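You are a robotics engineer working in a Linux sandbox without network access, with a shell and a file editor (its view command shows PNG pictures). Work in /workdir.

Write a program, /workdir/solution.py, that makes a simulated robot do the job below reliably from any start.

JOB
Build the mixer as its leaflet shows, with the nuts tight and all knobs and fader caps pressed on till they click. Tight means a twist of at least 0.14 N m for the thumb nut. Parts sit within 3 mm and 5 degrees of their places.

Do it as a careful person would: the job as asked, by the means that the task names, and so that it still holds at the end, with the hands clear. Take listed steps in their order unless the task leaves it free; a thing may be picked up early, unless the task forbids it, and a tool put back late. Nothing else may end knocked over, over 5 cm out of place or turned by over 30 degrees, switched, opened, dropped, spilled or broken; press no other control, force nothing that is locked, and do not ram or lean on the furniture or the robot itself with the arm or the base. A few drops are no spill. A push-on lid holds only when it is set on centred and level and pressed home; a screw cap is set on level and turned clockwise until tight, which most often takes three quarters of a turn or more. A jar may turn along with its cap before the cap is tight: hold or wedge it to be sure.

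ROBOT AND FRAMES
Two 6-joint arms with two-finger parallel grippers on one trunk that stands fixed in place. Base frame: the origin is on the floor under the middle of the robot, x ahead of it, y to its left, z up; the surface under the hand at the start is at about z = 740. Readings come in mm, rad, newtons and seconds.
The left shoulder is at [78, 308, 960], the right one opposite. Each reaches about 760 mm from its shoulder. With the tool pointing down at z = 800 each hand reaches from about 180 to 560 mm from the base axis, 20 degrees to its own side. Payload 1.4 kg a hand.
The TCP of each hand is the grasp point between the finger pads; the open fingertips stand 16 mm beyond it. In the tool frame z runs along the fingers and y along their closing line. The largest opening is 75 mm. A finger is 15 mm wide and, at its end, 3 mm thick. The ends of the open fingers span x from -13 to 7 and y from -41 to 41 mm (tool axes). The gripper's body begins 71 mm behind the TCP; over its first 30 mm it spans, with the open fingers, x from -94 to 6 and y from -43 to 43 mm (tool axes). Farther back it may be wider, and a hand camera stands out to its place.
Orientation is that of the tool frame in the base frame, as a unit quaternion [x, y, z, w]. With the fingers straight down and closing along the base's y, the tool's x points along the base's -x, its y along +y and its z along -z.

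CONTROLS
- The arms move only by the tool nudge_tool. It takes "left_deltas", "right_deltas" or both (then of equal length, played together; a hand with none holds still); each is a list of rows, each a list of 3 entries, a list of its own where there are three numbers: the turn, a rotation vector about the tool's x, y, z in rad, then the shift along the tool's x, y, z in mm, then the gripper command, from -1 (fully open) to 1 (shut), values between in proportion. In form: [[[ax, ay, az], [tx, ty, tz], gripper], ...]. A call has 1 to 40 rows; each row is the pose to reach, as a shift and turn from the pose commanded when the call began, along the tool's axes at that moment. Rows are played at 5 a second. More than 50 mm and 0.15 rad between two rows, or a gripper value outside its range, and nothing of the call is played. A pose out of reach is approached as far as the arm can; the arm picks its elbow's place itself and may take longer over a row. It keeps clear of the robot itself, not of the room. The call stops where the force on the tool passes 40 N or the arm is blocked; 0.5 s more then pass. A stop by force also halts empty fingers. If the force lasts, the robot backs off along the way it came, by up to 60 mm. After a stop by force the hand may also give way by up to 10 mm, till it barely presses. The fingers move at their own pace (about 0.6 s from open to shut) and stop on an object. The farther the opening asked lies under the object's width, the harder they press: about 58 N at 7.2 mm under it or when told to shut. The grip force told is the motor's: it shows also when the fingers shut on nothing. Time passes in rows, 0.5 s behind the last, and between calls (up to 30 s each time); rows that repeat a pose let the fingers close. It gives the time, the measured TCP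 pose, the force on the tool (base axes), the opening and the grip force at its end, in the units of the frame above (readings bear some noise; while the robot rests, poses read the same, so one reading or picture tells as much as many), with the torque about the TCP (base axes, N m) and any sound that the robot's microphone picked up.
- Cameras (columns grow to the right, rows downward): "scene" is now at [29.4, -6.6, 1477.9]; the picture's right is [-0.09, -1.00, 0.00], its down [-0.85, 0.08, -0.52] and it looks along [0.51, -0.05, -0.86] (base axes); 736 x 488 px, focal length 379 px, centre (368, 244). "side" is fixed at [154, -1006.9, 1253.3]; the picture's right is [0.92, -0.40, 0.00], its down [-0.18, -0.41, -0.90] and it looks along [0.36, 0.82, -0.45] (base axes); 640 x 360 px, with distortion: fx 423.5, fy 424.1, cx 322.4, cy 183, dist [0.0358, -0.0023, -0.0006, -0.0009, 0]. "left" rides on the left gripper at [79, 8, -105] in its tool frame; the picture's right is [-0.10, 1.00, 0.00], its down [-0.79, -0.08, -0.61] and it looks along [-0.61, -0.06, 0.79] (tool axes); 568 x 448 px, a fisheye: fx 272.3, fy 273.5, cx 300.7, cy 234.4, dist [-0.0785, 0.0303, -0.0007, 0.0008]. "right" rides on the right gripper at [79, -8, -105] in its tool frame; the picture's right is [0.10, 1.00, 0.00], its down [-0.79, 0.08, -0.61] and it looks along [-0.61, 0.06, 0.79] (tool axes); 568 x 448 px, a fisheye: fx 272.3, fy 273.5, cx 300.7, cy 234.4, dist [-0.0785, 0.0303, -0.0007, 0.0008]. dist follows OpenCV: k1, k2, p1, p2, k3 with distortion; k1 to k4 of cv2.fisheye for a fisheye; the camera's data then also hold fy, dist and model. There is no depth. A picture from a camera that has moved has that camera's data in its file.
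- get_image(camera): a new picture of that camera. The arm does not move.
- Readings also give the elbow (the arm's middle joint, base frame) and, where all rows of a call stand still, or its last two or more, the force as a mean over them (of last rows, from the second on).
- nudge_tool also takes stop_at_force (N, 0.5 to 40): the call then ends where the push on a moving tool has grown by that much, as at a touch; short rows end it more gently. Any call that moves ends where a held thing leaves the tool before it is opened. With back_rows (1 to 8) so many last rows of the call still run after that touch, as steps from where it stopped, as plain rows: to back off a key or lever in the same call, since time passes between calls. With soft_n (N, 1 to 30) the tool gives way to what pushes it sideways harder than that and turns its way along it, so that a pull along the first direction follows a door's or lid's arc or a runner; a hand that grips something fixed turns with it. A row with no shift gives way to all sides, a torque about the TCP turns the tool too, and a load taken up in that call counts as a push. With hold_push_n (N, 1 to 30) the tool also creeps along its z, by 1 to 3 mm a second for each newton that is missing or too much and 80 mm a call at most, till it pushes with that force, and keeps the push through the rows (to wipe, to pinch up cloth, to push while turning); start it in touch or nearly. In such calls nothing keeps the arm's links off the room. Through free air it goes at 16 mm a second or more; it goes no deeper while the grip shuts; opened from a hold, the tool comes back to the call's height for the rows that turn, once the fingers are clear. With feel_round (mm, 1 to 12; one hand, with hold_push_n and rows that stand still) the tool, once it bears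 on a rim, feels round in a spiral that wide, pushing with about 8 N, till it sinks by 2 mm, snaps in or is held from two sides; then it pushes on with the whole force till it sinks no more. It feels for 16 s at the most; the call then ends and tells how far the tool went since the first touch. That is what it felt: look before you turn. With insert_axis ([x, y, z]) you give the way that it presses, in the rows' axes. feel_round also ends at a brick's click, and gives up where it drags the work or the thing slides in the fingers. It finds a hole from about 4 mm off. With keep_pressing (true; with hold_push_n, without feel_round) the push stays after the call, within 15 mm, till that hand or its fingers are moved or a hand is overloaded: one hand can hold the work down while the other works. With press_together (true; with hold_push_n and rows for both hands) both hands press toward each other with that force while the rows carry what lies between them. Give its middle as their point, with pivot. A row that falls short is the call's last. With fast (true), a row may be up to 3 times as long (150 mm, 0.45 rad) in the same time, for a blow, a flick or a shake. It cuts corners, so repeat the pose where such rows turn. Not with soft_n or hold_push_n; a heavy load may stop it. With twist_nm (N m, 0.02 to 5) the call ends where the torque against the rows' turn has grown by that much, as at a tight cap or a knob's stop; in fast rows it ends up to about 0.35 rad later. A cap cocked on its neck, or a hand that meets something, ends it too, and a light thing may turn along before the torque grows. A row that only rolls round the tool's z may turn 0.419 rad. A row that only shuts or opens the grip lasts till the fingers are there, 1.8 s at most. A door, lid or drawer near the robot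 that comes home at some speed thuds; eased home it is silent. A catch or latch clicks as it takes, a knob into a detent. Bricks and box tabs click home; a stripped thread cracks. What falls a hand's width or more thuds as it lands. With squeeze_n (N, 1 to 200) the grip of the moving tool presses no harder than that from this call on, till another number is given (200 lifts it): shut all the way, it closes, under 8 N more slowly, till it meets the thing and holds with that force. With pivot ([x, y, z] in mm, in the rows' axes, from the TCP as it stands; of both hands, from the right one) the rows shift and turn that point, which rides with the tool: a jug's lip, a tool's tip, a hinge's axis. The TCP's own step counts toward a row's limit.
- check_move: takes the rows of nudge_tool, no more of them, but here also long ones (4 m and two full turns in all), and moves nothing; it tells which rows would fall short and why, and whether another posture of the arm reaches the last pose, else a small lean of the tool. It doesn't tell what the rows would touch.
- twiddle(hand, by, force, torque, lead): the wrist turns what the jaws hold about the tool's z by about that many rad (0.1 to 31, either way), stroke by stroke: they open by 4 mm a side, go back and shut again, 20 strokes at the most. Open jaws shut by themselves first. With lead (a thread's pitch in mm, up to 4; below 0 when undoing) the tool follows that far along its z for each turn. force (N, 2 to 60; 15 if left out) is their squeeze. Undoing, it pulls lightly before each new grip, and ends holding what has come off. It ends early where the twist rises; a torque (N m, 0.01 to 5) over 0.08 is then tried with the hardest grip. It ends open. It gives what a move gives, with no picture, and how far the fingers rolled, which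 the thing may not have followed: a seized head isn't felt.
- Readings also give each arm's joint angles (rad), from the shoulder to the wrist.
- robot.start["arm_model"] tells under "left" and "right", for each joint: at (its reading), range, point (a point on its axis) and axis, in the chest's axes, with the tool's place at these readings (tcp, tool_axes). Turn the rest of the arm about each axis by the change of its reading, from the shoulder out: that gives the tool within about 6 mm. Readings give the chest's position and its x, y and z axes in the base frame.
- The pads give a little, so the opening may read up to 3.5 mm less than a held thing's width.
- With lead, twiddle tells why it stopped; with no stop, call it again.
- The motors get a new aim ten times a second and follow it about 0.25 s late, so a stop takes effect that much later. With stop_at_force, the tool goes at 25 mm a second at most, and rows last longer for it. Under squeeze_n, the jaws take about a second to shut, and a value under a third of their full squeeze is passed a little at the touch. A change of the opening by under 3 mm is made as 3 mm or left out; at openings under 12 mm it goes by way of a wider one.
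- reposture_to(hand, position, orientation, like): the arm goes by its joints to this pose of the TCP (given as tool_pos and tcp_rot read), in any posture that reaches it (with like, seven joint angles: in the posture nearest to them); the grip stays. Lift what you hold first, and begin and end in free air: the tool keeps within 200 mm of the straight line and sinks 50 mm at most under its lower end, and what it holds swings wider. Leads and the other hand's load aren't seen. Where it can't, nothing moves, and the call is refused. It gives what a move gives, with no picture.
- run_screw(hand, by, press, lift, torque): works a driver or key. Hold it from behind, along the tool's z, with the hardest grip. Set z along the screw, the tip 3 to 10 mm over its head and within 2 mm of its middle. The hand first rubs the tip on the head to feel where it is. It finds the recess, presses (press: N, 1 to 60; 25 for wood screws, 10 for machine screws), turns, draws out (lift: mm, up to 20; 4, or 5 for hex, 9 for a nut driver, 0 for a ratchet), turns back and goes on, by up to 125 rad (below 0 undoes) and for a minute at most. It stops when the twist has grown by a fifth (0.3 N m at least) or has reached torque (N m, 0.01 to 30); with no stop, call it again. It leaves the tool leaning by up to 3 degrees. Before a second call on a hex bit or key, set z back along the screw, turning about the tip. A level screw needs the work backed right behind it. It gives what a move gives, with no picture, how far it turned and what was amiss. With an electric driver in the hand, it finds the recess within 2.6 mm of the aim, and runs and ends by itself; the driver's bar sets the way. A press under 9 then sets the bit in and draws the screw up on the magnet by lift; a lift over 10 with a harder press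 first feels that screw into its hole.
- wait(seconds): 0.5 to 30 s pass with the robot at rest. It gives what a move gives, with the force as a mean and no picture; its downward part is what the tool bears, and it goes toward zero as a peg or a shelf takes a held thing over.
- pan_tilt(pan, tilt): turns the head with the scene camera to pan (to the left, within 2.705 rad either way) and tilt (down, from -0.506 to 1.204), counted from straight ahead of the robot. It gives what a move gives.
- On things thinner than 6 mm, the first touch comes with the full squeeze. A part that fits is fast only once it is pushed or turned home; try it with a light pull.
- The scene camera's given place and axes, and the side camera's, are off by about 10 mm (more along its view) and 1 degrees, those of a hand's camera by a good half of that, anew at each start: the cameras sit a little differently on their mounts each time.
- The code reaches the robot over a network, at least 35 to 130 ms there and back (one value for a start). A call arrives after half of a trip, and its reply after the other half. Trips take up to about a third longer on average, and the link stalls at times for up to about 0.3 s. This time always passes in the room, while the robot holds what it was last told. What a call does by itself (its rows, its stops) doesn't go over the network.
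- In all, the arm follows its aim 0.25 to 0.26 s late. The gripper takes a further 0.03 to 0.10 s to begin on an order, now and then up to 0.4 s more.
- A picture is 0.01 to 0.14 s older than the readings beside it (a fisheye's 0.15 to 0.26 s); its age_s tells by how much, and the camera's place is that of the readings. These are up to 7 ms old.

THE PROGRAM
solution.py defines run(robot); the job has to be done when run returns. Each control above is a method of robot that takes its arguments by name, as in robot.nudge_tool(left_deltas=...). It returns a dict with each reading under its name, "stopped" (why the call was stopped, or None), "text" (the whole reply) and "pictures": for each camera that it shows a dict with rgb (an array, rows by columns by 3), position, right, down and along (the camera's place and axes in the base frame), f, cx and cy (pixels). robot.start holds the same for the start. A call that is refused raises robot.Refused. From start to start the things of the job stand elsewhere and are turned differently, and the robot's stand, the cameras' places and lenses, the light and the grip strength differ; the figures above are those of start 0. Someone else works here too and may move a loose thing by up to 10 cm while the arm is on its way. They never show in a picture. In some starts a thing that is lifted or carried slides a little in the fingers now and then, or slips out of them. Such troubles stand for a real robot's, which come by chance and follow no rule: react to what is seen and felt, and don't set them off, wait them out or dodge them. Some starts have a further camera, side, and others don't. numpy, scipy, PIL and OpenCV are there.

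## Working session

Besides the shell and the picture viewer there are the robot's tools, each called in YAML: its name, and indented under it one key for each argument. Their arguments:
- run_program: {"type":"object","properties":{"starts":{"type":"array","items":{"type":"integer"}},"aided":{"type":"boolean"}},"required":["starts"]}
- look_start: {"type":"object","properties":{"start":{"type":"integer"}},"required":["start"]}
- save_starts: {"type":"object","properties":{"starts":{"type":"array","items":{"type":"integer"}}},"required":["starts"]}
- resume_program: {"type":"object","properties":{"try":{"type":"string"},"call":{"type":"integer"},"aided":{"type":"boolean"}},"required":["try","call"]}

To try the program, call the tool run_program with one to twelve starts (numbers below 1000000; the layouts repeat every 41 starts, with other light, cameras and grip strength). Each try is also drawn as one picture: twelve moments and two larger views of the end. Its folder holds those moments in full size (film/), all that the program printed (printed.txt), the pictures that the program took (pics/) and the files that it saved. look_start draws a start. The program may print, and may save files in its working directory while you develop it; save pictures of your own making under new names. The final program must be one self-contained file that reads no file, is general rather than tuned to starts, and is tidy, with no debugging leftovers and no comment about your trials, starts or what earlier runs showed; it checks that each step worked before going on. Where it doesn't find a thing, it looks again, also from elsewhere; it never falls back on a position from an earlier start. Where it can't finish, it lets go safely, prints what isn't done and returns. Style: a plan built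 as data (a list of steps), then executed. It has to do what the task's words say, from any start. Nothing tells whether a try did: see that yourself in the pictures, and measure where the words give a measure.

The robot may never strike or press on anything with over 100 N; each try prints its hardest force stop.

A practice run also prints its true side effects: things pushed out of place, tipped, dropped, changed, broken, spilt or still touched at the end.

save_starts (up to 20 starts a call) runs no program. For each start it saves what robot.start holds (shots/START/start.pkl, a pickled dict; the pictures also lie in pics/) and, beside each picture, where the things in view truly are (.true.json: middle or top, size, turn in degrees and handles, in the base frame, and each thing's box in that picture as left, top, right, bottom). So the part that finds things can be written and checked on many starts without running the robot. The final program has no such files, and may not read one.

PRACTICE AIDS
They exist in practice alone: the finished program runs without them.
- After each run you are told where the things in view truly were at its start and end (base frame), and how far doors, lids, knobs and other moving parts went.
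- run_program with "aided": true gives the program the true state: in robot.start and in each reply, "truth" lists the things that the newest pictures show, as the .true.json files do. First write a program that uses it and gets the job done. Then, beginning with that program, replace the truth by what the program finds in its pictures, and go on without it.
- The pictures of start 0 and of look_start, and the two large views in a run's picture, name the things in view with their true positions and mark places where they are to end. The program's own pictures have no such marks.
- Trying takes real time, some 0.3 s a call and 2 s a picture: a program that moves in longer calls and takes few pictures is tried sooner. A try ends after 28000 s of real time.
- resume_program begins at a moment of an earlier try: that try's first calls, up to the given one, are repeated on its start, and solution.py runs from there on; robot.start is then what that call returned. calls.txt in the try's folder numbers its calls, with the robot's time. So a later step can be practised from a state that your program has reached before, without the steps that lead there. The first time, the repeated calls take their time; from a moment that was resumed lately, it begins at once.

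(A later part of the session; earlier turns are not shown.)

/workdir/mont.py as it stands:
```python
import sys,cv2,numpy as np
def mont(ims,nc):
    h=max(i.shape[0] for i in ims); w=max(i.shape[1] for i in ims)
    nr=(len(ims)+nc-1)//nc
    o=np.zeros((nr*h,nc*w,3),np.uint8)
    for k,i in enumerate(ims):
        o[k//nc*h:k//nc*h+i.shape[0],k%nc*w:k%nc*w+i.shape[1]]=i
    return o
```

```bash
cd /workdir; sed -n 1972,2162p solution.py; sed -n 2416,2701p solution.py
```

```text
class Handling:
    """Takes, carries and sets down things, always by what the hand's camera shows just before."""

    def __init__(self, robot):
        self.rig = Rig(robot)
        self.bench = Bench(self.rig)
        self.planner = Planner(self.bench)
        self.wary = False  # something has gone wrong, so that parts may have been knocked over
        self.fumbles = 0  # vain tries to take a stray card where it now lies
        for arm in self.rig.arms:
            arm.find_fingers(Picture(robot.start["pictures"][arm.name]))

    def park(self, arm):
        goal = outlook(arm, *PARKING)
        if norm(gap_between(arm.pose, goal)[3:]) > 40:
            arm.travel(goal)

    def carry(self, arm, goal):
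        arm.follow(self.planner.low_way(arm, goal), step=20)

    def hover(self, arm, thing, place, height, within=1.0, width=None):
        """Brings a hand, or what it holds, over a place on a large thing; gives the thing's pose as seen from there."""
        def over(T, height):
            return backed(T @ place @ (inv(arm.load.pose) if arm.load else np.eye(4)), height)

        if arm.load and arm.load.kind in PART_MODELS:
            self.carry(arm, arm.within_reach(over(self.bench.place(thing), height + 10)))
        else:
            arm.travel(arm.raised(over(self.bench.place(thing), 0)), width)
        for _ in range(6):
            view = View(arm)
            seen = self.bench.sight(view, thing)
            if arm.load:
                self.refit(view, thing, seen, arm.load.pose)
            goal = over(seen, height)
            miss = gap_between(arm.pose, goal)
            if norm(miss[3:]) < within + 1 and norm(miss[:3]) < (4 if thing == "card" else 1.5) * DEG:
                return seen
            if ease(goal, arm.side) < -0.15:
                raise Trouble(f"the {thing} is out of reach")
            if norm(miss[3:5]) > 12:
                arm.travel(goal)
            arm.settle(goal, within, 1 * DEG, 3, known=norm(miss[3:5]) > 12)
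        raise Trouble(f"the hand does not come to rest over the {thing}")

    def refit(self, view, thing, seen, guess):
        """Measures how a card or part sits in the fingers. A part's height is taken from the guess."""
        arm, load = view.arm, view.arm.load
        spread = (0.05, 0.01, 0.01, 1, 4, 4) if load.kind == "card" else (0.01, 0.01, 0.02, 3, 3, 0.2)
        behind = [view.fingers, (self.bench.model(thing) + GROUND, inv(view.camera) @ seen)]
        fits = []
        for y, z in itertools.product((0, -6, 6), (0, -7, -14, 7)) if load.kind == "card" else [(0, 0)]:
            fits.append(Fit(view.picture, load.solids, arm.tool_in_camera @ guess @ shift(0, y, z), spread, behind,
                            reaches=(8, 5, 3, 2, 2), spacing=2.0))
            if fits[-1].quality > 0.54:
                break
        fit = max(fits, key=lambda fit: fit.quality)
        load.pose = inv(arm.tool_in_camera) @ fit.pose if fit.quality > 0.42 else guess

    def close_on(self, arm, load):
        arm.grip(0)
        if not load.least < arm.opening < load.most:
            raise Trouble(f"the fingers missed the {load.kind}")
        arm.load = load

    def let_go(self, arm, width, height=CRUISE):
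        arm.relax()
        arm.load = None
        arm.grip(width)
        arm.rise(height)

    def look_for(self, arm, part, goal, width):
        """Brings a loose part's pose up to date from over a hand's goal, or else from beside it."""
        bench, before = self.bench, part.pose
        plain = pose(about_z(arm.bearing(part.place)), before[:3, 3]) @ hand_pose((-40, 0, 95), 0, 30 * DEG)
        for look in (shift(z=45) @ goal, shift(-20, 50, 85) @ goal, shift(-20, -50, 85) @ goal, plain):
            arm.travel(arm.within_reach(look), width)
            view = View(arm)
            if part.on_mixer:
                on_case = inv(bench.place("case")) @ part.pose
                part.pose = levelled(bench.sight(view, "case") @ on_case)
            else:
                bench.notice(view)
            fit = view.find_part(part)
            if fit:
                found = view.grounded(view.camera @ fit.pose, part.pose[2, 3])
                yaw = wrap(yaw_of(found) - yaw_of(before), np.pi) if part.has_sides else 0.0
                part.pose = pose(about_z(yaw_of(before) + yaw), found[:3, 3])
                return
        raise Trouble(f"the {part.kind} part is not where it was")

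    def examine(self, part):
        """Looks at a part on the table from three sides, and notes how it lies."""
        arm, views, relief = self.rig.left if part.place[1] > 0 else self.rig.right, [], self.bench.obstacles()
        self.park(self.rig.other(arm))
        for turn in (-50, 50, 0):
            for height in range(45, 130, 12):
                place = on_table(*part.place, arm.bearing(part.place) + turn * DEG)
                post = arm.within_reach(place @ pinch(28 * DEG, height))
                if clearance(post, 30, cv2.dilate(relief * (relief < TALL), disc(10))) > 10:
                    break
            arm.travel(post, 30)
            views.append(View(arm))
            self.bench.notice(views[-1])
        found = how_it_lies(part, views)
        if found.lie or part.lie:
            part.kind, part.pose, part.lie = found.kind, found.pose, found.lie

    def stand_up(self, part):
        """Stands a part on its foot, by quarter turns, if it has fallen over; says whether it had."""
        for moves in range(8):
            self.examine(part)
            if part.lie == 0:
                return moves > 0
            transfer, spot = self.planner.righting(part)
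            if not np.isfinite(transfer.cost):
                self.draw_in(part)
                return True
            self.take(part, transfer)
            part = self.set_down(transfer.arm, spot)
        raise Trouble(f"the {part.kind} part cannot be stood up")

    def pick(self, part, transfer):
        """Takes a part that stands on the table or the faceplate."""
        if self.wary and not part.on_mixer and self.stand_up(part):
            raise Trouble(f"the {part.kind} part had fallen over")
        self.take(part, transfer)

    def take(self, part, transfer):
        arm = transfer.arm
        self.park(self.rig.other(arm))
        self.look_for(arm, part, part.pose @ transfer.take, transfer.opening)
        over = arm.within_reach(shift(z=17) @ part.pose @ transfer.take)
        arm.move(arm.raised(over, arm.pose[2, 3] - TABLE), over)
        arm.settle(over, 1.5, 1.5 * DEG, 3, known=True)
        arm.lower(part.pose @ transfer.take)
        widths = transfer.width - 4.5, transfer.width + 3
        self.close_on(arm, Load(part.kind, PART_MODELS[part.kind], transfer.leave, *widths))
        self.bench.parts.remove(part)

    def set_down(self, arm, spot):
        """Stands the part in a hand on the table or the faceplate, if the spot is still free."""
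        goal, kind = spot @ inv(arm.load.pose), arm.load.kind
        over = arm.within_reach(shift(z=34) @ goal)
        self.carry(arm, over)
        arm.settle(over, 2, 1 * DEG, 3, known=True)
        if any(norm(part.pose[:3, 3] - spot[:3, 3]) < 28 for part in self.bench.notice(View(arm))):
            raise Trouble(f"the spot for the {kind} part is taken")
        arm.lower(shift(z=7) @ goal)
        arm.move(shift(z=-3) @ goal, step=3)
        self.let_go(arm, arm.opening + 14)
        self.bench.parts.append(Part(kind, spot))
        return self.bench.parts[-1]

    def draw_in(self, part):
        """Slides a part that no hand can take closer to the robot."""
        arm, poses = self.planner.rake(part, self.rig.arms)
        self.park(self.rig.other(arm))
        self.look_for(arm, part, poses[0], 0)
        arm, poses = self.planner.rake(part, [arm])
        arm.travel(arm.within_reach(shift(z=25) @ poses[0]))
        self.slide(arm, poses)

    def slide(self, arm, poses):
        """Bears on a thing with shut fingers, draws it along and looks where it has got to."""
        arm.settle(shift(z=10) @ poses[0], 2, 1 * DEG, 4)
        for depth in range(6, 26, 3):  # so far out the arm is soft, and this is a light push
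            arm.move(shift(z=-depth) @ poses[0], step=3, rest=3)
            sunk = gap_between(arm.pose, poses[0])[5]
            if sunk > 7 or depth - sunk > 14:
                break
        arm.move(*shift(z=-depth) @ poses, step=5, rest=2)
        self.let_go(arm, 0)
        self.park(arm)
        self.bench.survey()

    def clear(self, path, half, berth):
        """Moves the loose parts away that a large thing's path would come nearer to than berth."""
        for _ in range(24):
            options = []
            for part in self.planner.in_the_way(path, half, berth):
                spots = self.planner.spots(part, lambda places: outside(path, half, places).min(0) > berth + 14)
                transfers = ((self.planner.transfer(part, spot, 8), spot) for spot in spots[:120:3])
                options += itertools.islice(((t, spot, part) for t, spot in transfers if np.isfinite(t.cost)), 1)
                if options:
                    break
            if not options:
                return
            transfer, spot, part = options[0]
            self.pick(part, transfer)
            self.set_down(transfer.arm, spot)
class Assembly(Handling):
    """Puts the small parts on the closed mixer."""

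    def fetch(self, seat):
        """Takes a part in a grip that suits its seat, by way of the hand-over spot if need be; gives the arm."""
        self.place_case()
        for part in [part for part in self.bench.parts if part.kind == LOOKALIKES.get(seat.kind)]:
            if all(other.kind != seat.kind for other in self.bench.parts):
                self.stand_up(part)
        for _ in range(6):
            part, transfer = self.planner.fitting(seat)
            if np.isfinite(transfer.cost):
                self.pick(part, transfer)
                return transfer.arm
            spot = self.bench.place("case") @ HANDOVER
            options = [(part, self.planner.transfer(part, spot)) for part in self.bench.likely_parts(seat.kind)]
            part, transfer = min(options, key=lambda option: option[1].cost)
            if np.isfinite(transfer.cost):
                self.pick(part, transfer)
                self.set_down(transfer.arm, spot)
            else:
                self.draw_in(max((part for part, _ in options), key=lambda part: part.weight))
        raise Trouble(f"the {seat.kind} part is out of reach")

    def touch(self, arm, goal, case):
        """Lowers a hand through a goal until its part bears lightly on something, and takes a look."""
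        arm.drop_to(shift(z=4) @ goal)
        for depth in (7, 13):
            arm.move(shift(z=-depth) @ goal, step=2.1, rest=2)
            if gap_between(goal, arm.pose)[5] > 2.5 - depth:
                break
        return self.look_past_part(arm, case, 8)

    def look_past_part(self, arm, case, slide):
        """A view from a hand that holds a part, the case's pose in it, and the part's pose in the case's frame."""
        view = View(arm)
        seen = view.camera @ locate(view.picture, self.bench.model("case") + GROUND, inv(view.camera) @ case,
                                    (0.005, 0.005, 0.01, 2, 2, 1.5), [view.fingers, *view.held], slide, 0, 0, 1).pose
        return view, seen, inv(seen) @ view.tool @ arm.load.pose

    def thread(self, arm, seat):
        """Slips the part in a hand over its pin; gives the case's pose.

        A first touch beside the hole tells how high the part sits in the fingers, which the camera alone cannot.
        """
        case, pin = self.hover(arm, "case", seat.top, 12, 2.0), seat.top[:3, 3]
        across, make_up = (seat.top @ inv(arm.load.pose))[:3, 1] * [1, 1, 0], np.zeros(3)
        for _ in range(4):
            beside = case @ shift(*4.5 * across + make_up) @ seat.top
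            view, seen, part = self.touch(arm, beside @ inv(arm.load.pose), case)
            astray = (part[:3, 3] - pin) @ across - 4.5
            make_up -= 0.65 * astray * across
            if abs(astray) < 1.8:
                break
        if abs(astray) > 1.8 or abs(part[2, 3] - pin[2]) > 7:
            raise Trouble(f"the {seat.kind} part does not meet its pin")
        sight = part[:3, 3] + 8 * UP - (inv(seen) @ view.camera)[:3, 3]
        self.refit(view, "case", seen, inv(view.tool) @ seen @ shift(*sight * (pin[2] - part[2, 3]) / sight[2]) @ part)
        goal, levels = seat.top @ inv(arm.load.pose), [0.0]
        for ahead, aside in SEARCH:
            wanted = ahead * np.cross(across, UP) + aside * across
            off = self.touch(arm, case @ shift(*wanted + make_up) @ goal, case)[2][:3, 3] - pin
            if off[2] < np.median(levels) - (1.15 if seat.kind == "nut" else 4):
                if norm(off[:2]) < 3.5 and (seat.kind != "nut" or off[2] > -4.5):
                    return case
                break
            levels.append(off[2])
            make_up += 0.7 * np.clip(wanted - off, -2, 2) * [1, 1, 0]
        raise Trouble(f"the {seat.kind} part does not go over its pin")

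    def height_on_pin(self, view, case, seat):
        """How far over its seat a picture shows a part, or None. case: the case's pose in the camera's frame."""
        home = case @ seat.home
        others = [view.fingers, (self.bench.model("case", without=seat) + GROUND, case)]
        fits = [Fit(view.picture, PART_MODELS[seat.kind], home, (0.005, 0.005, 0.02, 0.5, 0.5, 8), others,
                    home @ shift(z=z), (4, 3, 2, 2), 2.0) for z in (0, 3, 6)]
        fit = max(fits, key=lambda fit: fit.quality)
        shown = fit.quality > 0.45 and view.is_coloured_like(seat.kind, fit.pose)
        return (inv(home) @ fit.pose)[2, 3] if shown else None

    def leave_on_pin(self, arm, seat):
        """Lets go of a part that is on its pin, and looks whether it has stayed there."""
        self.let_go(arm, arm.opening + 13, 85)
        self.bench.fitted.append(seat)
        if self.height_on_pin(*self.look_at_case(arm), seat) is None:
            if all(self.height_on_pin(*self.look_at_case(other, anew=True), seat) is None for other in self.rig.arms):
                self.bench.fitted.remove(seat)
                raise Trouble(f"the {seat.kind} part has not stayed on its pin")

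    def press(self, arm, goal, clicks):
        """Presses down beyond a goal, harder and harder, until the count of clicks has grown."""
        for depth in range(8, 52, 4):
            if self.rig.clicks > clicks or arm.force[2] > 33 or gap_between(goal, arm.pose)[5] < -7:
                break
            if arm.move(shift(z=-depth) @ goal, step=2.1, rest=2)["stopped"]:
                break
        return self.rig.clicks > clicks

    def fit_knob(self, seat):
        """Puts a knob or a fader cap on its pin and presses it on until it clicks."""
        if seat not in self.bench.fitted:
            arm = self.fetch(seat)
            clicks = self.rig.clicks
            case = self.thread(arm, seat)
            seat.fast = self.press(arm, case @ seat.home @ inv(arm.load.pose), clicks)
            self.leave_on_pin(arm, seat)
        if not seat.fast:
            top = seat.home @ shift(z=corners_of(PART_MODELS[seat.kind])[:, 2].max())
            arm, hold = self.planner.poke(top)
            self.park(self.rig.other(arm))
            goal = self.hover(arm, "case", top @ hold, 16, 1.0, 0) @ top @ hold
            seat.fast = self.press(arm, goal, self.rig.clicks)
            self.let_go(arm, 0)
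        if not seat.fast:
            raise Trouble(f"the {seat.kind} part does not click")

    def seek_flats(self, arm):
        """Grips a nut anew until the fingers lie on flats of its knurl; held by corners, it rolls away at a touch."""
        load, relief = arm.load, self.bench.obstacles()
        for hand in arm.pose @ load.pose @ turned(np.array([15, -15, 30, -30, 8, -8]) * DEG) @ inv(load.pose):
            if arm.opening > NUT_FLATS and ease(hand, arm.side) > 0 and clearance(hand, 30, relief) > 0:
                arm.load = None
                arm.grip(30)
                arm.settle(hand, 1.2, 1.5 * DEG, 3)
                self.close_on(arm, load)

    def play_on_stud(self, arm, case):
        """Tugs the nut in a hand to both sides, and gives how far it goes on the mixer."""
        arm.relax()
        start, places = arm.pose, []
        for side in SIGNS:
            arm.move(start @ shift(y=6.5 * side), step=3.4, rest=2)
            places.append(self.look_past_part(arm, case, 16)[2][:3, 3])
        arm.move(start @ shift(y=-1), step=4)
        return (places[1] - places[0]) @ (inv(case) @ start)[:3, 1]

    def fit_nut(self, seat):
        """Starts a thumb nut on its stud, runs it down and tightens it."""
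        if seat not in self.bench.fitted:
            arm = self.fetch(seat)
            self.seek_flats(arm)
            case = self.thread(arm, seat)
            home = case @ seat.home
            poses = home @ shift(z=-2) @ turned(np.arange(0, -2.5, -0.13)) @ inv(home) @ arm.pose
            relief = self.bench.obstacles()
            relief[norm(GRID - home[:2, 3], axis=-1) < 16] = PLATE_TOP
            free = (ease(poses, arm.side) > 0) & (clearance(poses, arm.opening + 13, relief) > 0)
            arm.move(*shift(z=-4) @ poses[:max(np.logical_and.accumulate(free).sum(), 1)], twist_nm=0.3)
            if self.play_on_stud(arm, case) > 2.5:
                raise Trouble("the nut has not caught on its stud")
            self.leave_on_pin(arm, seat)
        self.screw_down(seat)

    def turn_nut(self, arm, arc, first, torque):
        """One stroke along an arc of tool poses, from pose `first` on; gives its angle if the twist stopped it."""
        reached = int(np.argmin([norm(gap_between(arm.pose, T)[:3]) for T in arc]))
        back = arc[np.linspace(reached, first, abs(reached - first) + 1).round().astype(int)]
        self.rig.play({arm: [arm.aim] * 2 + [arm.aim_for(T) for T in (*back, arc[first])]}, 32)
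        arm.settle(arc[first], 2, 3 * DEG, 3, known=True)
        arm.grip(0)
        if not 14 < arm.opening < 22:
            raise Trouble("the fingers missed the nut")
        start = arm.pose
        reply = self.rig.play({arm: [arm.aim_for(T) for T in (*arc[first:], arc[-1])]}, twist_nm=torque)
        return norm(gap_between(start, arm.pose)[:3]) if "torque grew" in (reply["stopped"] or "") else None

    def screw_down(self, seat):
        """Turns a nut stroke by stroke until the twist rises, and looks whether it is down.

        A hand that meets something is stopped, too; a tight nut stops it at once, wherever the stroke begins.
        """
        arm, hold, angle = self.planner.stroke(seat)
        holds = seat.home @ shift(z=1.5) @ turned(np.linspace(0, -angle, int(angle / 0.135) + 2)) @ hold
        self.park(self.rig.other(arm))
        case = self.hover(arm, "case", holds[0], 22, 1.5, 32)
        arm.lower(case @ holds[0])
        checks, stops = [(0, RUNNING_TWIST), (0, FINAL_TWIST), (len(holds) // 3, FINAL_TWIST)], 0
        for _ in range(int(20 * np.pi / angle) + len(checks)):
            turn = self.turn_nut(arm, case @ holds, *checks[stops])
            stops = 0 if turn is None else stops + 1 if turn < 42 * DEG else 1
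            if stops == len(checks):
                break
        self.let_go(arm, 32, 85)
        height = self.height_on_pin(*self.look_at_case(arm), seat)
        seat.fast = stops == len(checks) and height is not None and height < 2.5
        if not seat.fast:
            raise Trouble("the nut is not tight")

    def inspect(self):
        """Looks the finished mixer over with both hands and takes them out of the way."""
        unseen = list(self.bench.fitted)
        for arm in self.rig.arms:
            view, case = self.look_at_case(arm, anew=True)
            heights = {seat: self.height_on_pin(view, case, seat) for seat in unseen}
            unseen = [seat for seat, height in heights.items() if height is None or height > 3.5]
            self.park(arm)
        if unseen:
            raise Trouble("not seen in place: " + ", ".join(seat.kind for seat in unseen))

    def free_hands(self):
        """Puts down whatever the hands hold and parks them."""
        for arm in self.rig.arms:
            if arm.load:
                self.put_back(arm)
            elif arm.pose[2, 3] < TABLE + CRUISE - 15:
                self.let_go(arm, max(arm.width, min(arm.opening + 13, FULL_OPENING)))
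        for arm in self.rig.arms:
            self.park(arm)

    def give_up(self):
        """Frees the hands; what cannot be put back is lowered until it touches, and left there."""
        try:
            self.free_hands()
        except self.rig.setbacks:
            for arm in self.rig.arms:
                if arm.load:
                    arm.load = None
                    arm.move(shift(z=TABLE + 10 - arm.pose[2, 3]) @ arm.pose, step=4, stop_at_force=15)
                arm.grip(min(arm.opening + 13, FULL_OPENING))
                arm.move(backed(arm.pose, 40), step=10)

    def put_back(self, arm):
        bench, load = self.bench, arm.load
        arm.relax()
        if load.kind == "card":
            self.rest_card(arm, self.planner.rest_for_card(arm))
        elif load.kind == "plate":
            now, place = levelled(arm.pose @ load.pose), bench.place("plate")
            height = OVER_CASE if now[2, 3] > TABLE + 8 else 0.0
            now[2, 3] = TABLE
            paths = [glide(now, place, turn) for turn in turns_between(now, place)]
            path = max(paths, key=lambda path: min(ease(path @ inv(load.pose), arm.side).min(), 0))
            self.carry_plate(arm, path, height)
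            self.leave_plate(arm, place)
        else:
            arm.rise(95)
            self.set_down(arm, self.planner.spot_for(arm))


# ---------------------------------------------------------------- the plan

# The wrists' favourite roll in each attempt at a step, so that no two attempts are alike.
ROLLS = (0.0, 0.8, -0.8, 0.4, -0.4, 1.2, -1.2, 0.2, -0.6, 0.6, -0.2, 1.0)
CHANNELS = COLUMNS[:3]


def make_plan():
    """The leaflet's steps: what each is called, the method that does it and that method's arguments."""
    return [
        ("case in front of the robot", Assembly.place_case),
        *[(f"card of channel {k + 1}", Assembly.fit_card, k) for k in range(3)],
        ("main card", Assembly.fit_card, 3),
        ("faceplate", Assembly.fit_plate),
        *[(f"thumb nut {k + 1}", Assembly.fit_nut, Seat("nut", x, y)) for k, (x, y) in enumerate(STUDS)],
        *[(f"red gain knob {k + 1}", Assembly.fit_knob, Seat("red", x, GAIN_ROW)) for k, x in enumerate(CHANNELS)],
        *[(f"blue tone knob {k + 1}", Assembly.fit_knob, Seat("blue", x, TONE_ROW)) for k, x in enumerate(CHANNELS)],
        ("black main knob", Assembly.fit_knob, Seat("black", COLUMNS[3], MAIN_ROW)),
        ("yellow knob", Assembly.fit_knob, Seat("yellow", COLUMNS[3], GAIN_ROW)),
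        *[(f"fader cap {k + 1}", Assembly.fit_knob, Seat("cap", x, FADER_ROW)) for k, x in enumerate(CHANNELS)],
        ("last look", Assembly.inspect),
    ]


def carry_out(work, title, action, *arguments):
    """Does one step; after a setback it frees the hands, looks round again and has another go."""
    for attempt, work.rig.favourite_roll in enumerate(ROLLS):
        try:
            if attempt or work.bench.table is None:
                work.free_hands()
                work.bench.survey()
            action(work, *arguments)
            return True
        except work.rig.setbacks as trouble:
            print(f"{title}: {trouble}")
            work.wary = True
    return False


def run(robot):
    work, plan = Assembly(robot), make_plan()
    for done, step in enumerate(plan):
        if not carry_out(work, *step):
            work.give_up()
            print("Not done:", ", ".join(title for title, *_ in plan[done:]))
            return
    print("The mixer is built.")
```

```bash
cd /workdir; python3 -c "
import cv2
from mont import mont
d='runs/080_start33/pics/'
cv2.imwrite('v/s33_stop.png',mont([cv2.imread(d+n+'.png') for n in ['1438_left','1440_left','1502_left','1504_left','1506_left','1508_left']],3))
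"
```

```text
(no output)
```

View /workdir/v/s33_stop.png

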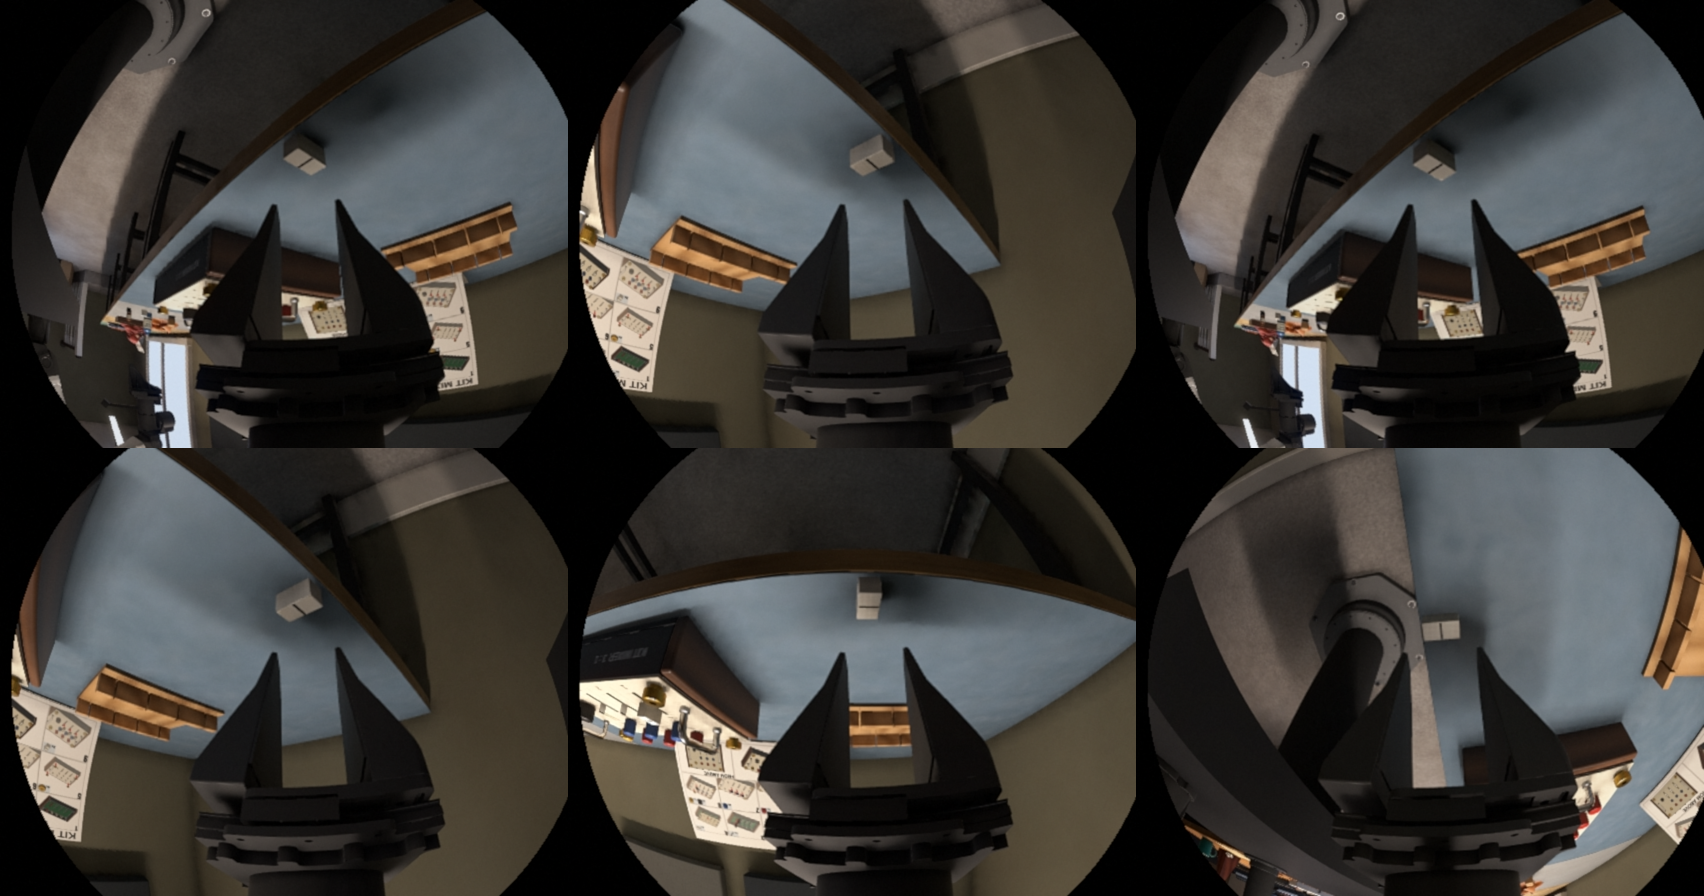

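```bash
cd /workdir; grep -n "BODY_FRONT\|ARM_BASE =" solution.py; grep -n "^def ease" -A32 solution.py; grep -n "^def hand_pose" -A8 solution.py; cat hx.py | head -120; ls src; cat mk.sh
```

```text
114:ARM_BASE = np.array([60.0, 300.0, 960.0])
1147:TALL, BODY_FRONT = 400.0, 158.0
1436:        self.low = (cv2.morphologyEx(low.astype(np.uint8), cv2.MORPH_CLOSE, disc(10)) > 0) & (GRID[..., 0] > BODY_FRONT)
1746:        costs += 0.5 * np.maximum(BODY_FRONT + 150 - places[..., 0], 0) - 2 * np.minimum(room, 42)
157:def ease(T, side):
158-    """How far (rad) the joints stay inside their comfortable ranges at a tool pose; below 0 outside."""
159-    q = backward(np.asarray(T), side)
160-    return np.minimum(q - JOINT_LOW, JOINT_HIGH - q).min(-1)
161-
162-
163-# ---------------------------------------------------------------- pictures and outline fitting
164-
165-ANY = (-1, -1, -1)
166-OPPONENT = np.array([[0.4, 0.55, 0.25], [0.95, -1.05, 0.1], [0.45, 0.45, -0.9]])
167-BODY_ROW = 325  # the gripper's body fills a hand camera's picture from this row on
168-
169-
170-class Picture:
171-    """A camera's picture with its lens model. Points are in the camera's own frame."""
172-
173-    def __init__(self, data):
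174-        self.rgb = np.asarray(data["rgb"])
175-        axes = Rotation.from_matrix(np.array([data["right"], data["down"], data["along"]]).T)
176-        self.pose = pose(axes.as_matrix(), data["position"])
177-        self.focal = np.array([data["f"], data.get("fy", data["f"])])
178-        self.centre = np.array([data["cx"], data["cy"]])
179-        self.fisheye = data["dist"] if data.get("model") == "fisheye" else None
180-
181-    def stretch(self, angle):
182-        return np.polyval([*self.fisheye[::-1], 1], angle ** 2)
183-
184-    def project(self, points):
185-        if self.fisheye is None:
186-            return points[..., :2] / points[..., 2:] * self.focal + self.centre
187-        radius = norm(points[..., :2], axis=-1) + 1e-9
188-        angle = np.minimum(np.arctan2(radius, points[..., 2]), 1.6)
189-        return points[..., :2] * (angle * self.stretch(angle) / radius)[..., None] * self.focal + self.centre
101:def hand_pose(place, yaw, tilt):
102-    """Fingers down, leaning by tilt so that they point towards yaw, and closing level across it."""
103-    return pose(about_z(yaw) @ rotation([0, -tilt, 0]) @ np.diag([-1.0, 1, -1]), place)
104-
105-
106-def backed(T, distance):
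107-    """A tool pose drawn back as steeply upwards as its fingers can leave what lies between them."""
108-    way = UP - T[2, 1] * T[:3, 1]
109-    return shift(*(distance * way / norm(way))) @ T
import json,pickle,time,numpy as np
import mixer as M
from mixer import *
np.set_printoptions(precision=2,suppress=True,linewidth=170)
class Log:
    def __init__(s,robot): s.r=robot; s.start=robot.start; s.Refused=robot.Refused; s.f=open('log.jsonl','w'); s.n=0; s.t=0; s.w('start',{},robot.start); s.last=robot.start
    def w(s,n,k,r):
        d={a:b for a,b in r.items() if a not in('pictures','text')}; d['extra']=extra(r)
        s.f.write(json.dumps({'n':s.n,'call':n,'args':{a:(len(b) if a.endswith('deltas') else b) for a,b in k.items()},'r':d},default=lambda o:o.tolist())+'\n'); s.f.flush()
    def __getattr__(s,n):
        def f(**k):
            r=getattr(s.r,n)(**k); s.n+=1; s.w(n,k,r); s.last=r; s.t=r.get('time',s.t); return r
        return f
def extra(r): return [l[:400] for l in r['text'].split('\n') if l and not l.startswith(('left_','right_','time','chest','head','left joints','right joints','stops so far','stopped in row'))]
def find(r,n): return [t for t in r['truth'] if t['name']==n]
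def say(a,t='',goal=None):
    r=a.rig.robot.last; g=gap_between(a.aim,a.reading) if goal is None else gap_between(goal,a.pose)
    print(t,a.name[0],'#%d'%a.rig.robot.n,'p',a.pose[:3,3].round(1),'e',g[3:].round(1),(g[:3]/DEG).round(1),'F',a.force,'op',a.opening,(r.get('stopped') or '')[8:90],*extra(r))
MODELS={'rack':rack_model()+[b for x in RACK_SLOTS for b in card_model(x==22,x,6)]+GROUND,'case':case_model()+GROUND,'plate':plate_model()+GROUND}
def init(rig,st):
    for n,k,off in(('main card','rack',-22),('mixer case','case',0),('faceplate','plate',0)):
        t=find(st,n)[0]; rig.calibration.put(k,on_table(*t['centre'][:2],t['yaw']*DEG)@shift(off))
    for a in rig.arms: a.find_fingers(Picture(st['pictures'][a.name]))
def see(a,k,slide=40,model=None,others=(),pic=None):
    pic=pic or a.picture(); cal=a.rig.calibration; g=inv(a.camera)@cal.place(k)
    f=locate(pic,model or MODELS[k],g,LOOSE,[a.fingers(),*others],slide); X=inv(a.tool_in_camera)@f.pose
    ok=f.quality>.6 and cal.learn(k,a.reading,a.side,X); W=a.pose@X; d=gap_between(cal.place(k),W)
    print(' see',k,'#%d'%a.rig.robot.n,'q%.2f'%f.quality,len(f.outline),ok,'mis%.0f'%getattr(cal,'misfit',0),'jump',(f.pose@inv(g)@a.tool_in_camera-a.tool_in_camera)[:3,3].round(1),'res',d[3:].round(1),(d[:3]/DEG).round(1))
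    return W
def dump(rig,name,**k):
    st=dict(cal=rig.calibration,arms=[{a:b for a,b in vars(x).items() if a!='rig'} for x in rig.arms],k=k); pickle.dump(st,open(f'st_{name}.pkl','wb')); print('DUMP',name,rig.robot.n)
def restore(robot,path):
    st=pickle.load(open(path,'rb')); rig=Rig.__new__(Rig); rig.robot=robot; rig.calibration=st['cal']; rig.arms=[]
    for d in st['arms']: a=Arm.__new__(Arm); vars(a).update(d); a.rig=rig; rig.arms.append(a)
    rig.left,rig.right=rig.arms; return rig,st['k']
def tip(place,yaw,tilt): return hand_pose(place,yaw*DEG,tilt*DEG)@shift(-1,0,-16)
def held(a,model,guess,t='',pic=None,slide=20):
    pic=pic or a.picture(); f=locate(pic,model,a.tool_in_camera@guess,(.1,.1,.1,10,10,10),[a.fingers()],slide); X=inv(a.tool_in_camera)@f.pose; d=untwist(inv(guess)@X)
    print(' held',t,'#%d'%a.rig.robot.n,'q%.2f'%f.quality,len(f.outline),d[3:].round(1),(d[:3]/DEG).round(1),'world lean',(rotation_vector(inv(levelled(a.pose@X))@a.pose@X)/DEG).round(1)); return X,pic
MODELS['closed']=closed_model()+GROUND
def part_on_table(a,kind,p,yaw=0,slide=30):
    pic=a.picture(); C=a.camera; g=inv(C)@on_table(p[0],p[1],yaw)
    f=locate(pic,PART_MODELS[kind]+GROUND,g,(1e-3,1e-3,.5 if kind=='cap' else 1e-3,30,30,.7),[a.fingers()],slide,roll=0,zoom=0)
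    W=C@f.pose; r=W[:3,3]-C[:3,3]; w=C[:3,3]+r*(740-C[2,3])/r[2]
    f=Fit(pic,PART_MODELS[kind]+GROUND,inv(C)@on_table(w[0],w[1],yaw_of(W)),(1e-3,1e-3,.5 if kind=='cap' else 1e-3,30,30,.7),[a.fingers()],spacing=2,reaches=(4,2.5,2)); W=C@f.pose
    print(' part',kind,'#%d'%a.rig.robot.n,'q%.2f'%f.quality,len(f.outline),W[:3,3].round(1),'moved',(W[:2,3]-p[:2]).round(1),'yaw %.1f'%(yaw_of(W)/DEG)); return levelled(W)
def part_held(a,kind,X,pic=None,sp=(.02,.02,.02,3,3,1)):
    pic=pic or a.picture(); f=Fit(pic,PART_MODELS[kind],a.tool_in_camera@X,sp,[a.fingers()],spacing=2,reaches=(6,4,2.5,2)); Y=inv(a.tool_in_camera)@f.pose; d=untwist(inv(X)@Y)
    print(' held',kind,'#%d'%a.rig.robot.n,'q%.2f'%f.quality,len(f.outline),d[3:].round(1),(d[:3]/DEG).round(1)); return Y,pic
def truly(robot,n,near):
    ts=find(robot.last,n); t=min(ts,key=lambda t:norm(np.subtract(t['centre'][:2],near[:2]))) if ts else None; print(' truth',t and {k:v for k,v in t.items() if k not in('name','size','box')})
import functools,traceback
def trace(robot,cls,names,fmt=None):
    for n in names:
        def wrap_(f,n=n):
            @functools.wraps(f)
            def g(self,*a,**k):
                n0=robot.n
                try: r=f(self,*a,**k)
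                except Exception as e: print(f'[{n0}-{robot.n}] {n} RAISED {e!r}'); raise
                print(f'[{n0}-{robot.n}]',n,*[short(x) for x in a],'->',short(r) if r is not None else ''); return r
            return g
        setattr(cls,n,wrap_(getattr(cls,n)))
def short(x):
    if isinstance(x,Arm): return x.name[0].upper()+'(op%.1f)'%x.opening
    if isinstance(x,Part): return '%s(%.0f,%.0f)'%(x.kind,*x.place)+(' lie%d yaw%.0f'%(x.lie,yaw_of(x.pose)/DEG) if x.lie else '')
    if isinstance(x,Transfer): return 'T(%s,%.0f,w%d,tilt%.0f)'%(x.arm.name[0],x.cost,x.width,np.arccos(-x.take[2,2])/DEG)
    if isinstance(x,Load): return x.kind
    if isinstance(x,Seat): return '%s@%d,%d'%(x.kind,*x.home[:2,3])
    if isinstance(x,View): return 'v'+x.arm.name[0]
    if isinstance(x,np.ndarray) and x.shape==(4,4): return '(%.1f,%.1f,%.1f;%.1f)'%(*x[:3,3],yaw_of(x)/DEG)
    if isinstance(x,np.ndarray) and x.ndim==3: return 'path%d>%s'%(len(x),short(x[-1]))
    if isinstance(x,float): return '%.2f'%x
    if isinstance(x,(tuple,list)): return '['+' '.join(short(y) for y in x)+']'
    return str(x)[:60]
def verbose(robot):
    old=Bench.learn
    def learn(self,view,thing,fit):
        before=self.place(thing); ok=old(self,view,thing,fit); W=view.camera@fit.pose; d=gap_between(self.place(thing),W); j=gap_between(before,self.place(thing))
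        if self.table is not None or not ok: print('    see',thing,view.arm.name[0],'#%d'%robot.n,'q%.2f'%fit.quality,len(fit.outline),'' if ok else 'REJECTED','jump',j[3:5].round(1),'res',d[3:].round(1),(d[:3]/DEG).round(1))
        return ok
    Bench.learn=learn
    oc=Rig.call
    def call(self,control,**k):
        r=oc(self,control,**k); e=[x for x in extra(r) if not x.startswith('The grip now')]
        e=[x for x in e if not x.startswith('hardest press')]
        if r.get('stopped') or e: print('    #%d'%robot.n,(r.get('stopped') or '')[:150],*e)
        return r
    Rig.call=call
def keep(w,name):
    pickle.dump(dict(bench={k:v for k,v in vars(w.bench).items() if k!='rig'},arms=[{a:b for a,b in vars(x).items() if a!='rig'} for x in w.rig.arms]),open(f'st_{name}.pkl','wb'))
def revive(cls,robot,path):
    st=pickle.load(open(path,'rb')); w=cls.__new__(cls); rig=w.rig=Rig.__new__(Rig); rig.robot=robot; rig.clicks=0; rig.favourite_roll=0; rig.setbacks=(Trouble,ValueError,getattr(robot,'Refused',Trouble)); rig.calibration=st['bench']['calibration']; rig.arms=[]
    for d in st['arms']: a=Arm.__new__(Arm); vars(a).update(d); a.rig=rig; rig.arms.append(a)
    rig.left,rig.right=rig.arms; w.bench=Bench(rig); vars(w.bench).update(st['bench']); w.planner=Planner(w.bench); w.wary=False; w.fumbles=0
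    for p in w.bench.parts: p.lie=getattr(p,'lie',0)
    for a in rig.arms:
        if not hasattr(a,'table_side'): a.table_side=(GRID[w.bench.table][:,1]*a.side).max()
    return w
import contextlib,sys
@contextlib.contextmanager
def quiet(tail=3):
    with open('out.txt','w',buffering=1) as f, contextlib.redirect_stdout(f):
        try: yield
        except Exception: traceback.print_exc(file=sys.stdout)
    print(''.join(l[:200].rstrip()+'\n' for l in open('out.txt').readlines()[-tail:]))
def record(robot):
    old=View.__init__; f=open('views.pkl','wb'); cnt=[0]
    def init(self,arm):
        old(self,arm); pickle.dump(dict(n=robot.n,name=arm.name,position=robot.last['pictures'][arm.name]['position'],tool=self.tool,tic=arm.tool_in_camera,opening=arm.opening,tint=arm.table_tint,load=arm.load and (arm.load.kind,arm.load.pose),things={k:arm.rig.calibration.place(k) for k in Calibration.THINGS},truth=robot.last.get('truth')),f); f.flush()
    View.__init__=init

def margins(robot):
    old=Fit.__init__; f=open('q.txt','w',buffering=1); names={'check_card','refit','height_on_pin','take_plate','watch','check_plate','find_part','find_fingers','touch','rest_card','fit_stray'}
    def init(self,*a,**k):
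        old(self,*a,**k); fr=sys._getframe(1)
        while fr and fr.f_code.co_name not in names: fr=fr.f_back
        if fr:
            L=fr.f_locals; kind=L.get('kind') or getattr(L.get('seat'),'kind',None) or getattr(L.get('load'),'kind','')
            print(robot.n,fr.f_code.co_name,kind or '-','%.2f'%self.quality,id(L.get('seat'))%9973,file=f)
a_geometry.py
b_vision.py
c_models.py
d_rig.py
e_views.py
f_bench.py
g_planning.py
h_work.py
i_parts.py
j_plan.py
cat /workdir/src/[a-z]_*.py > /workdir/mixer.py
```

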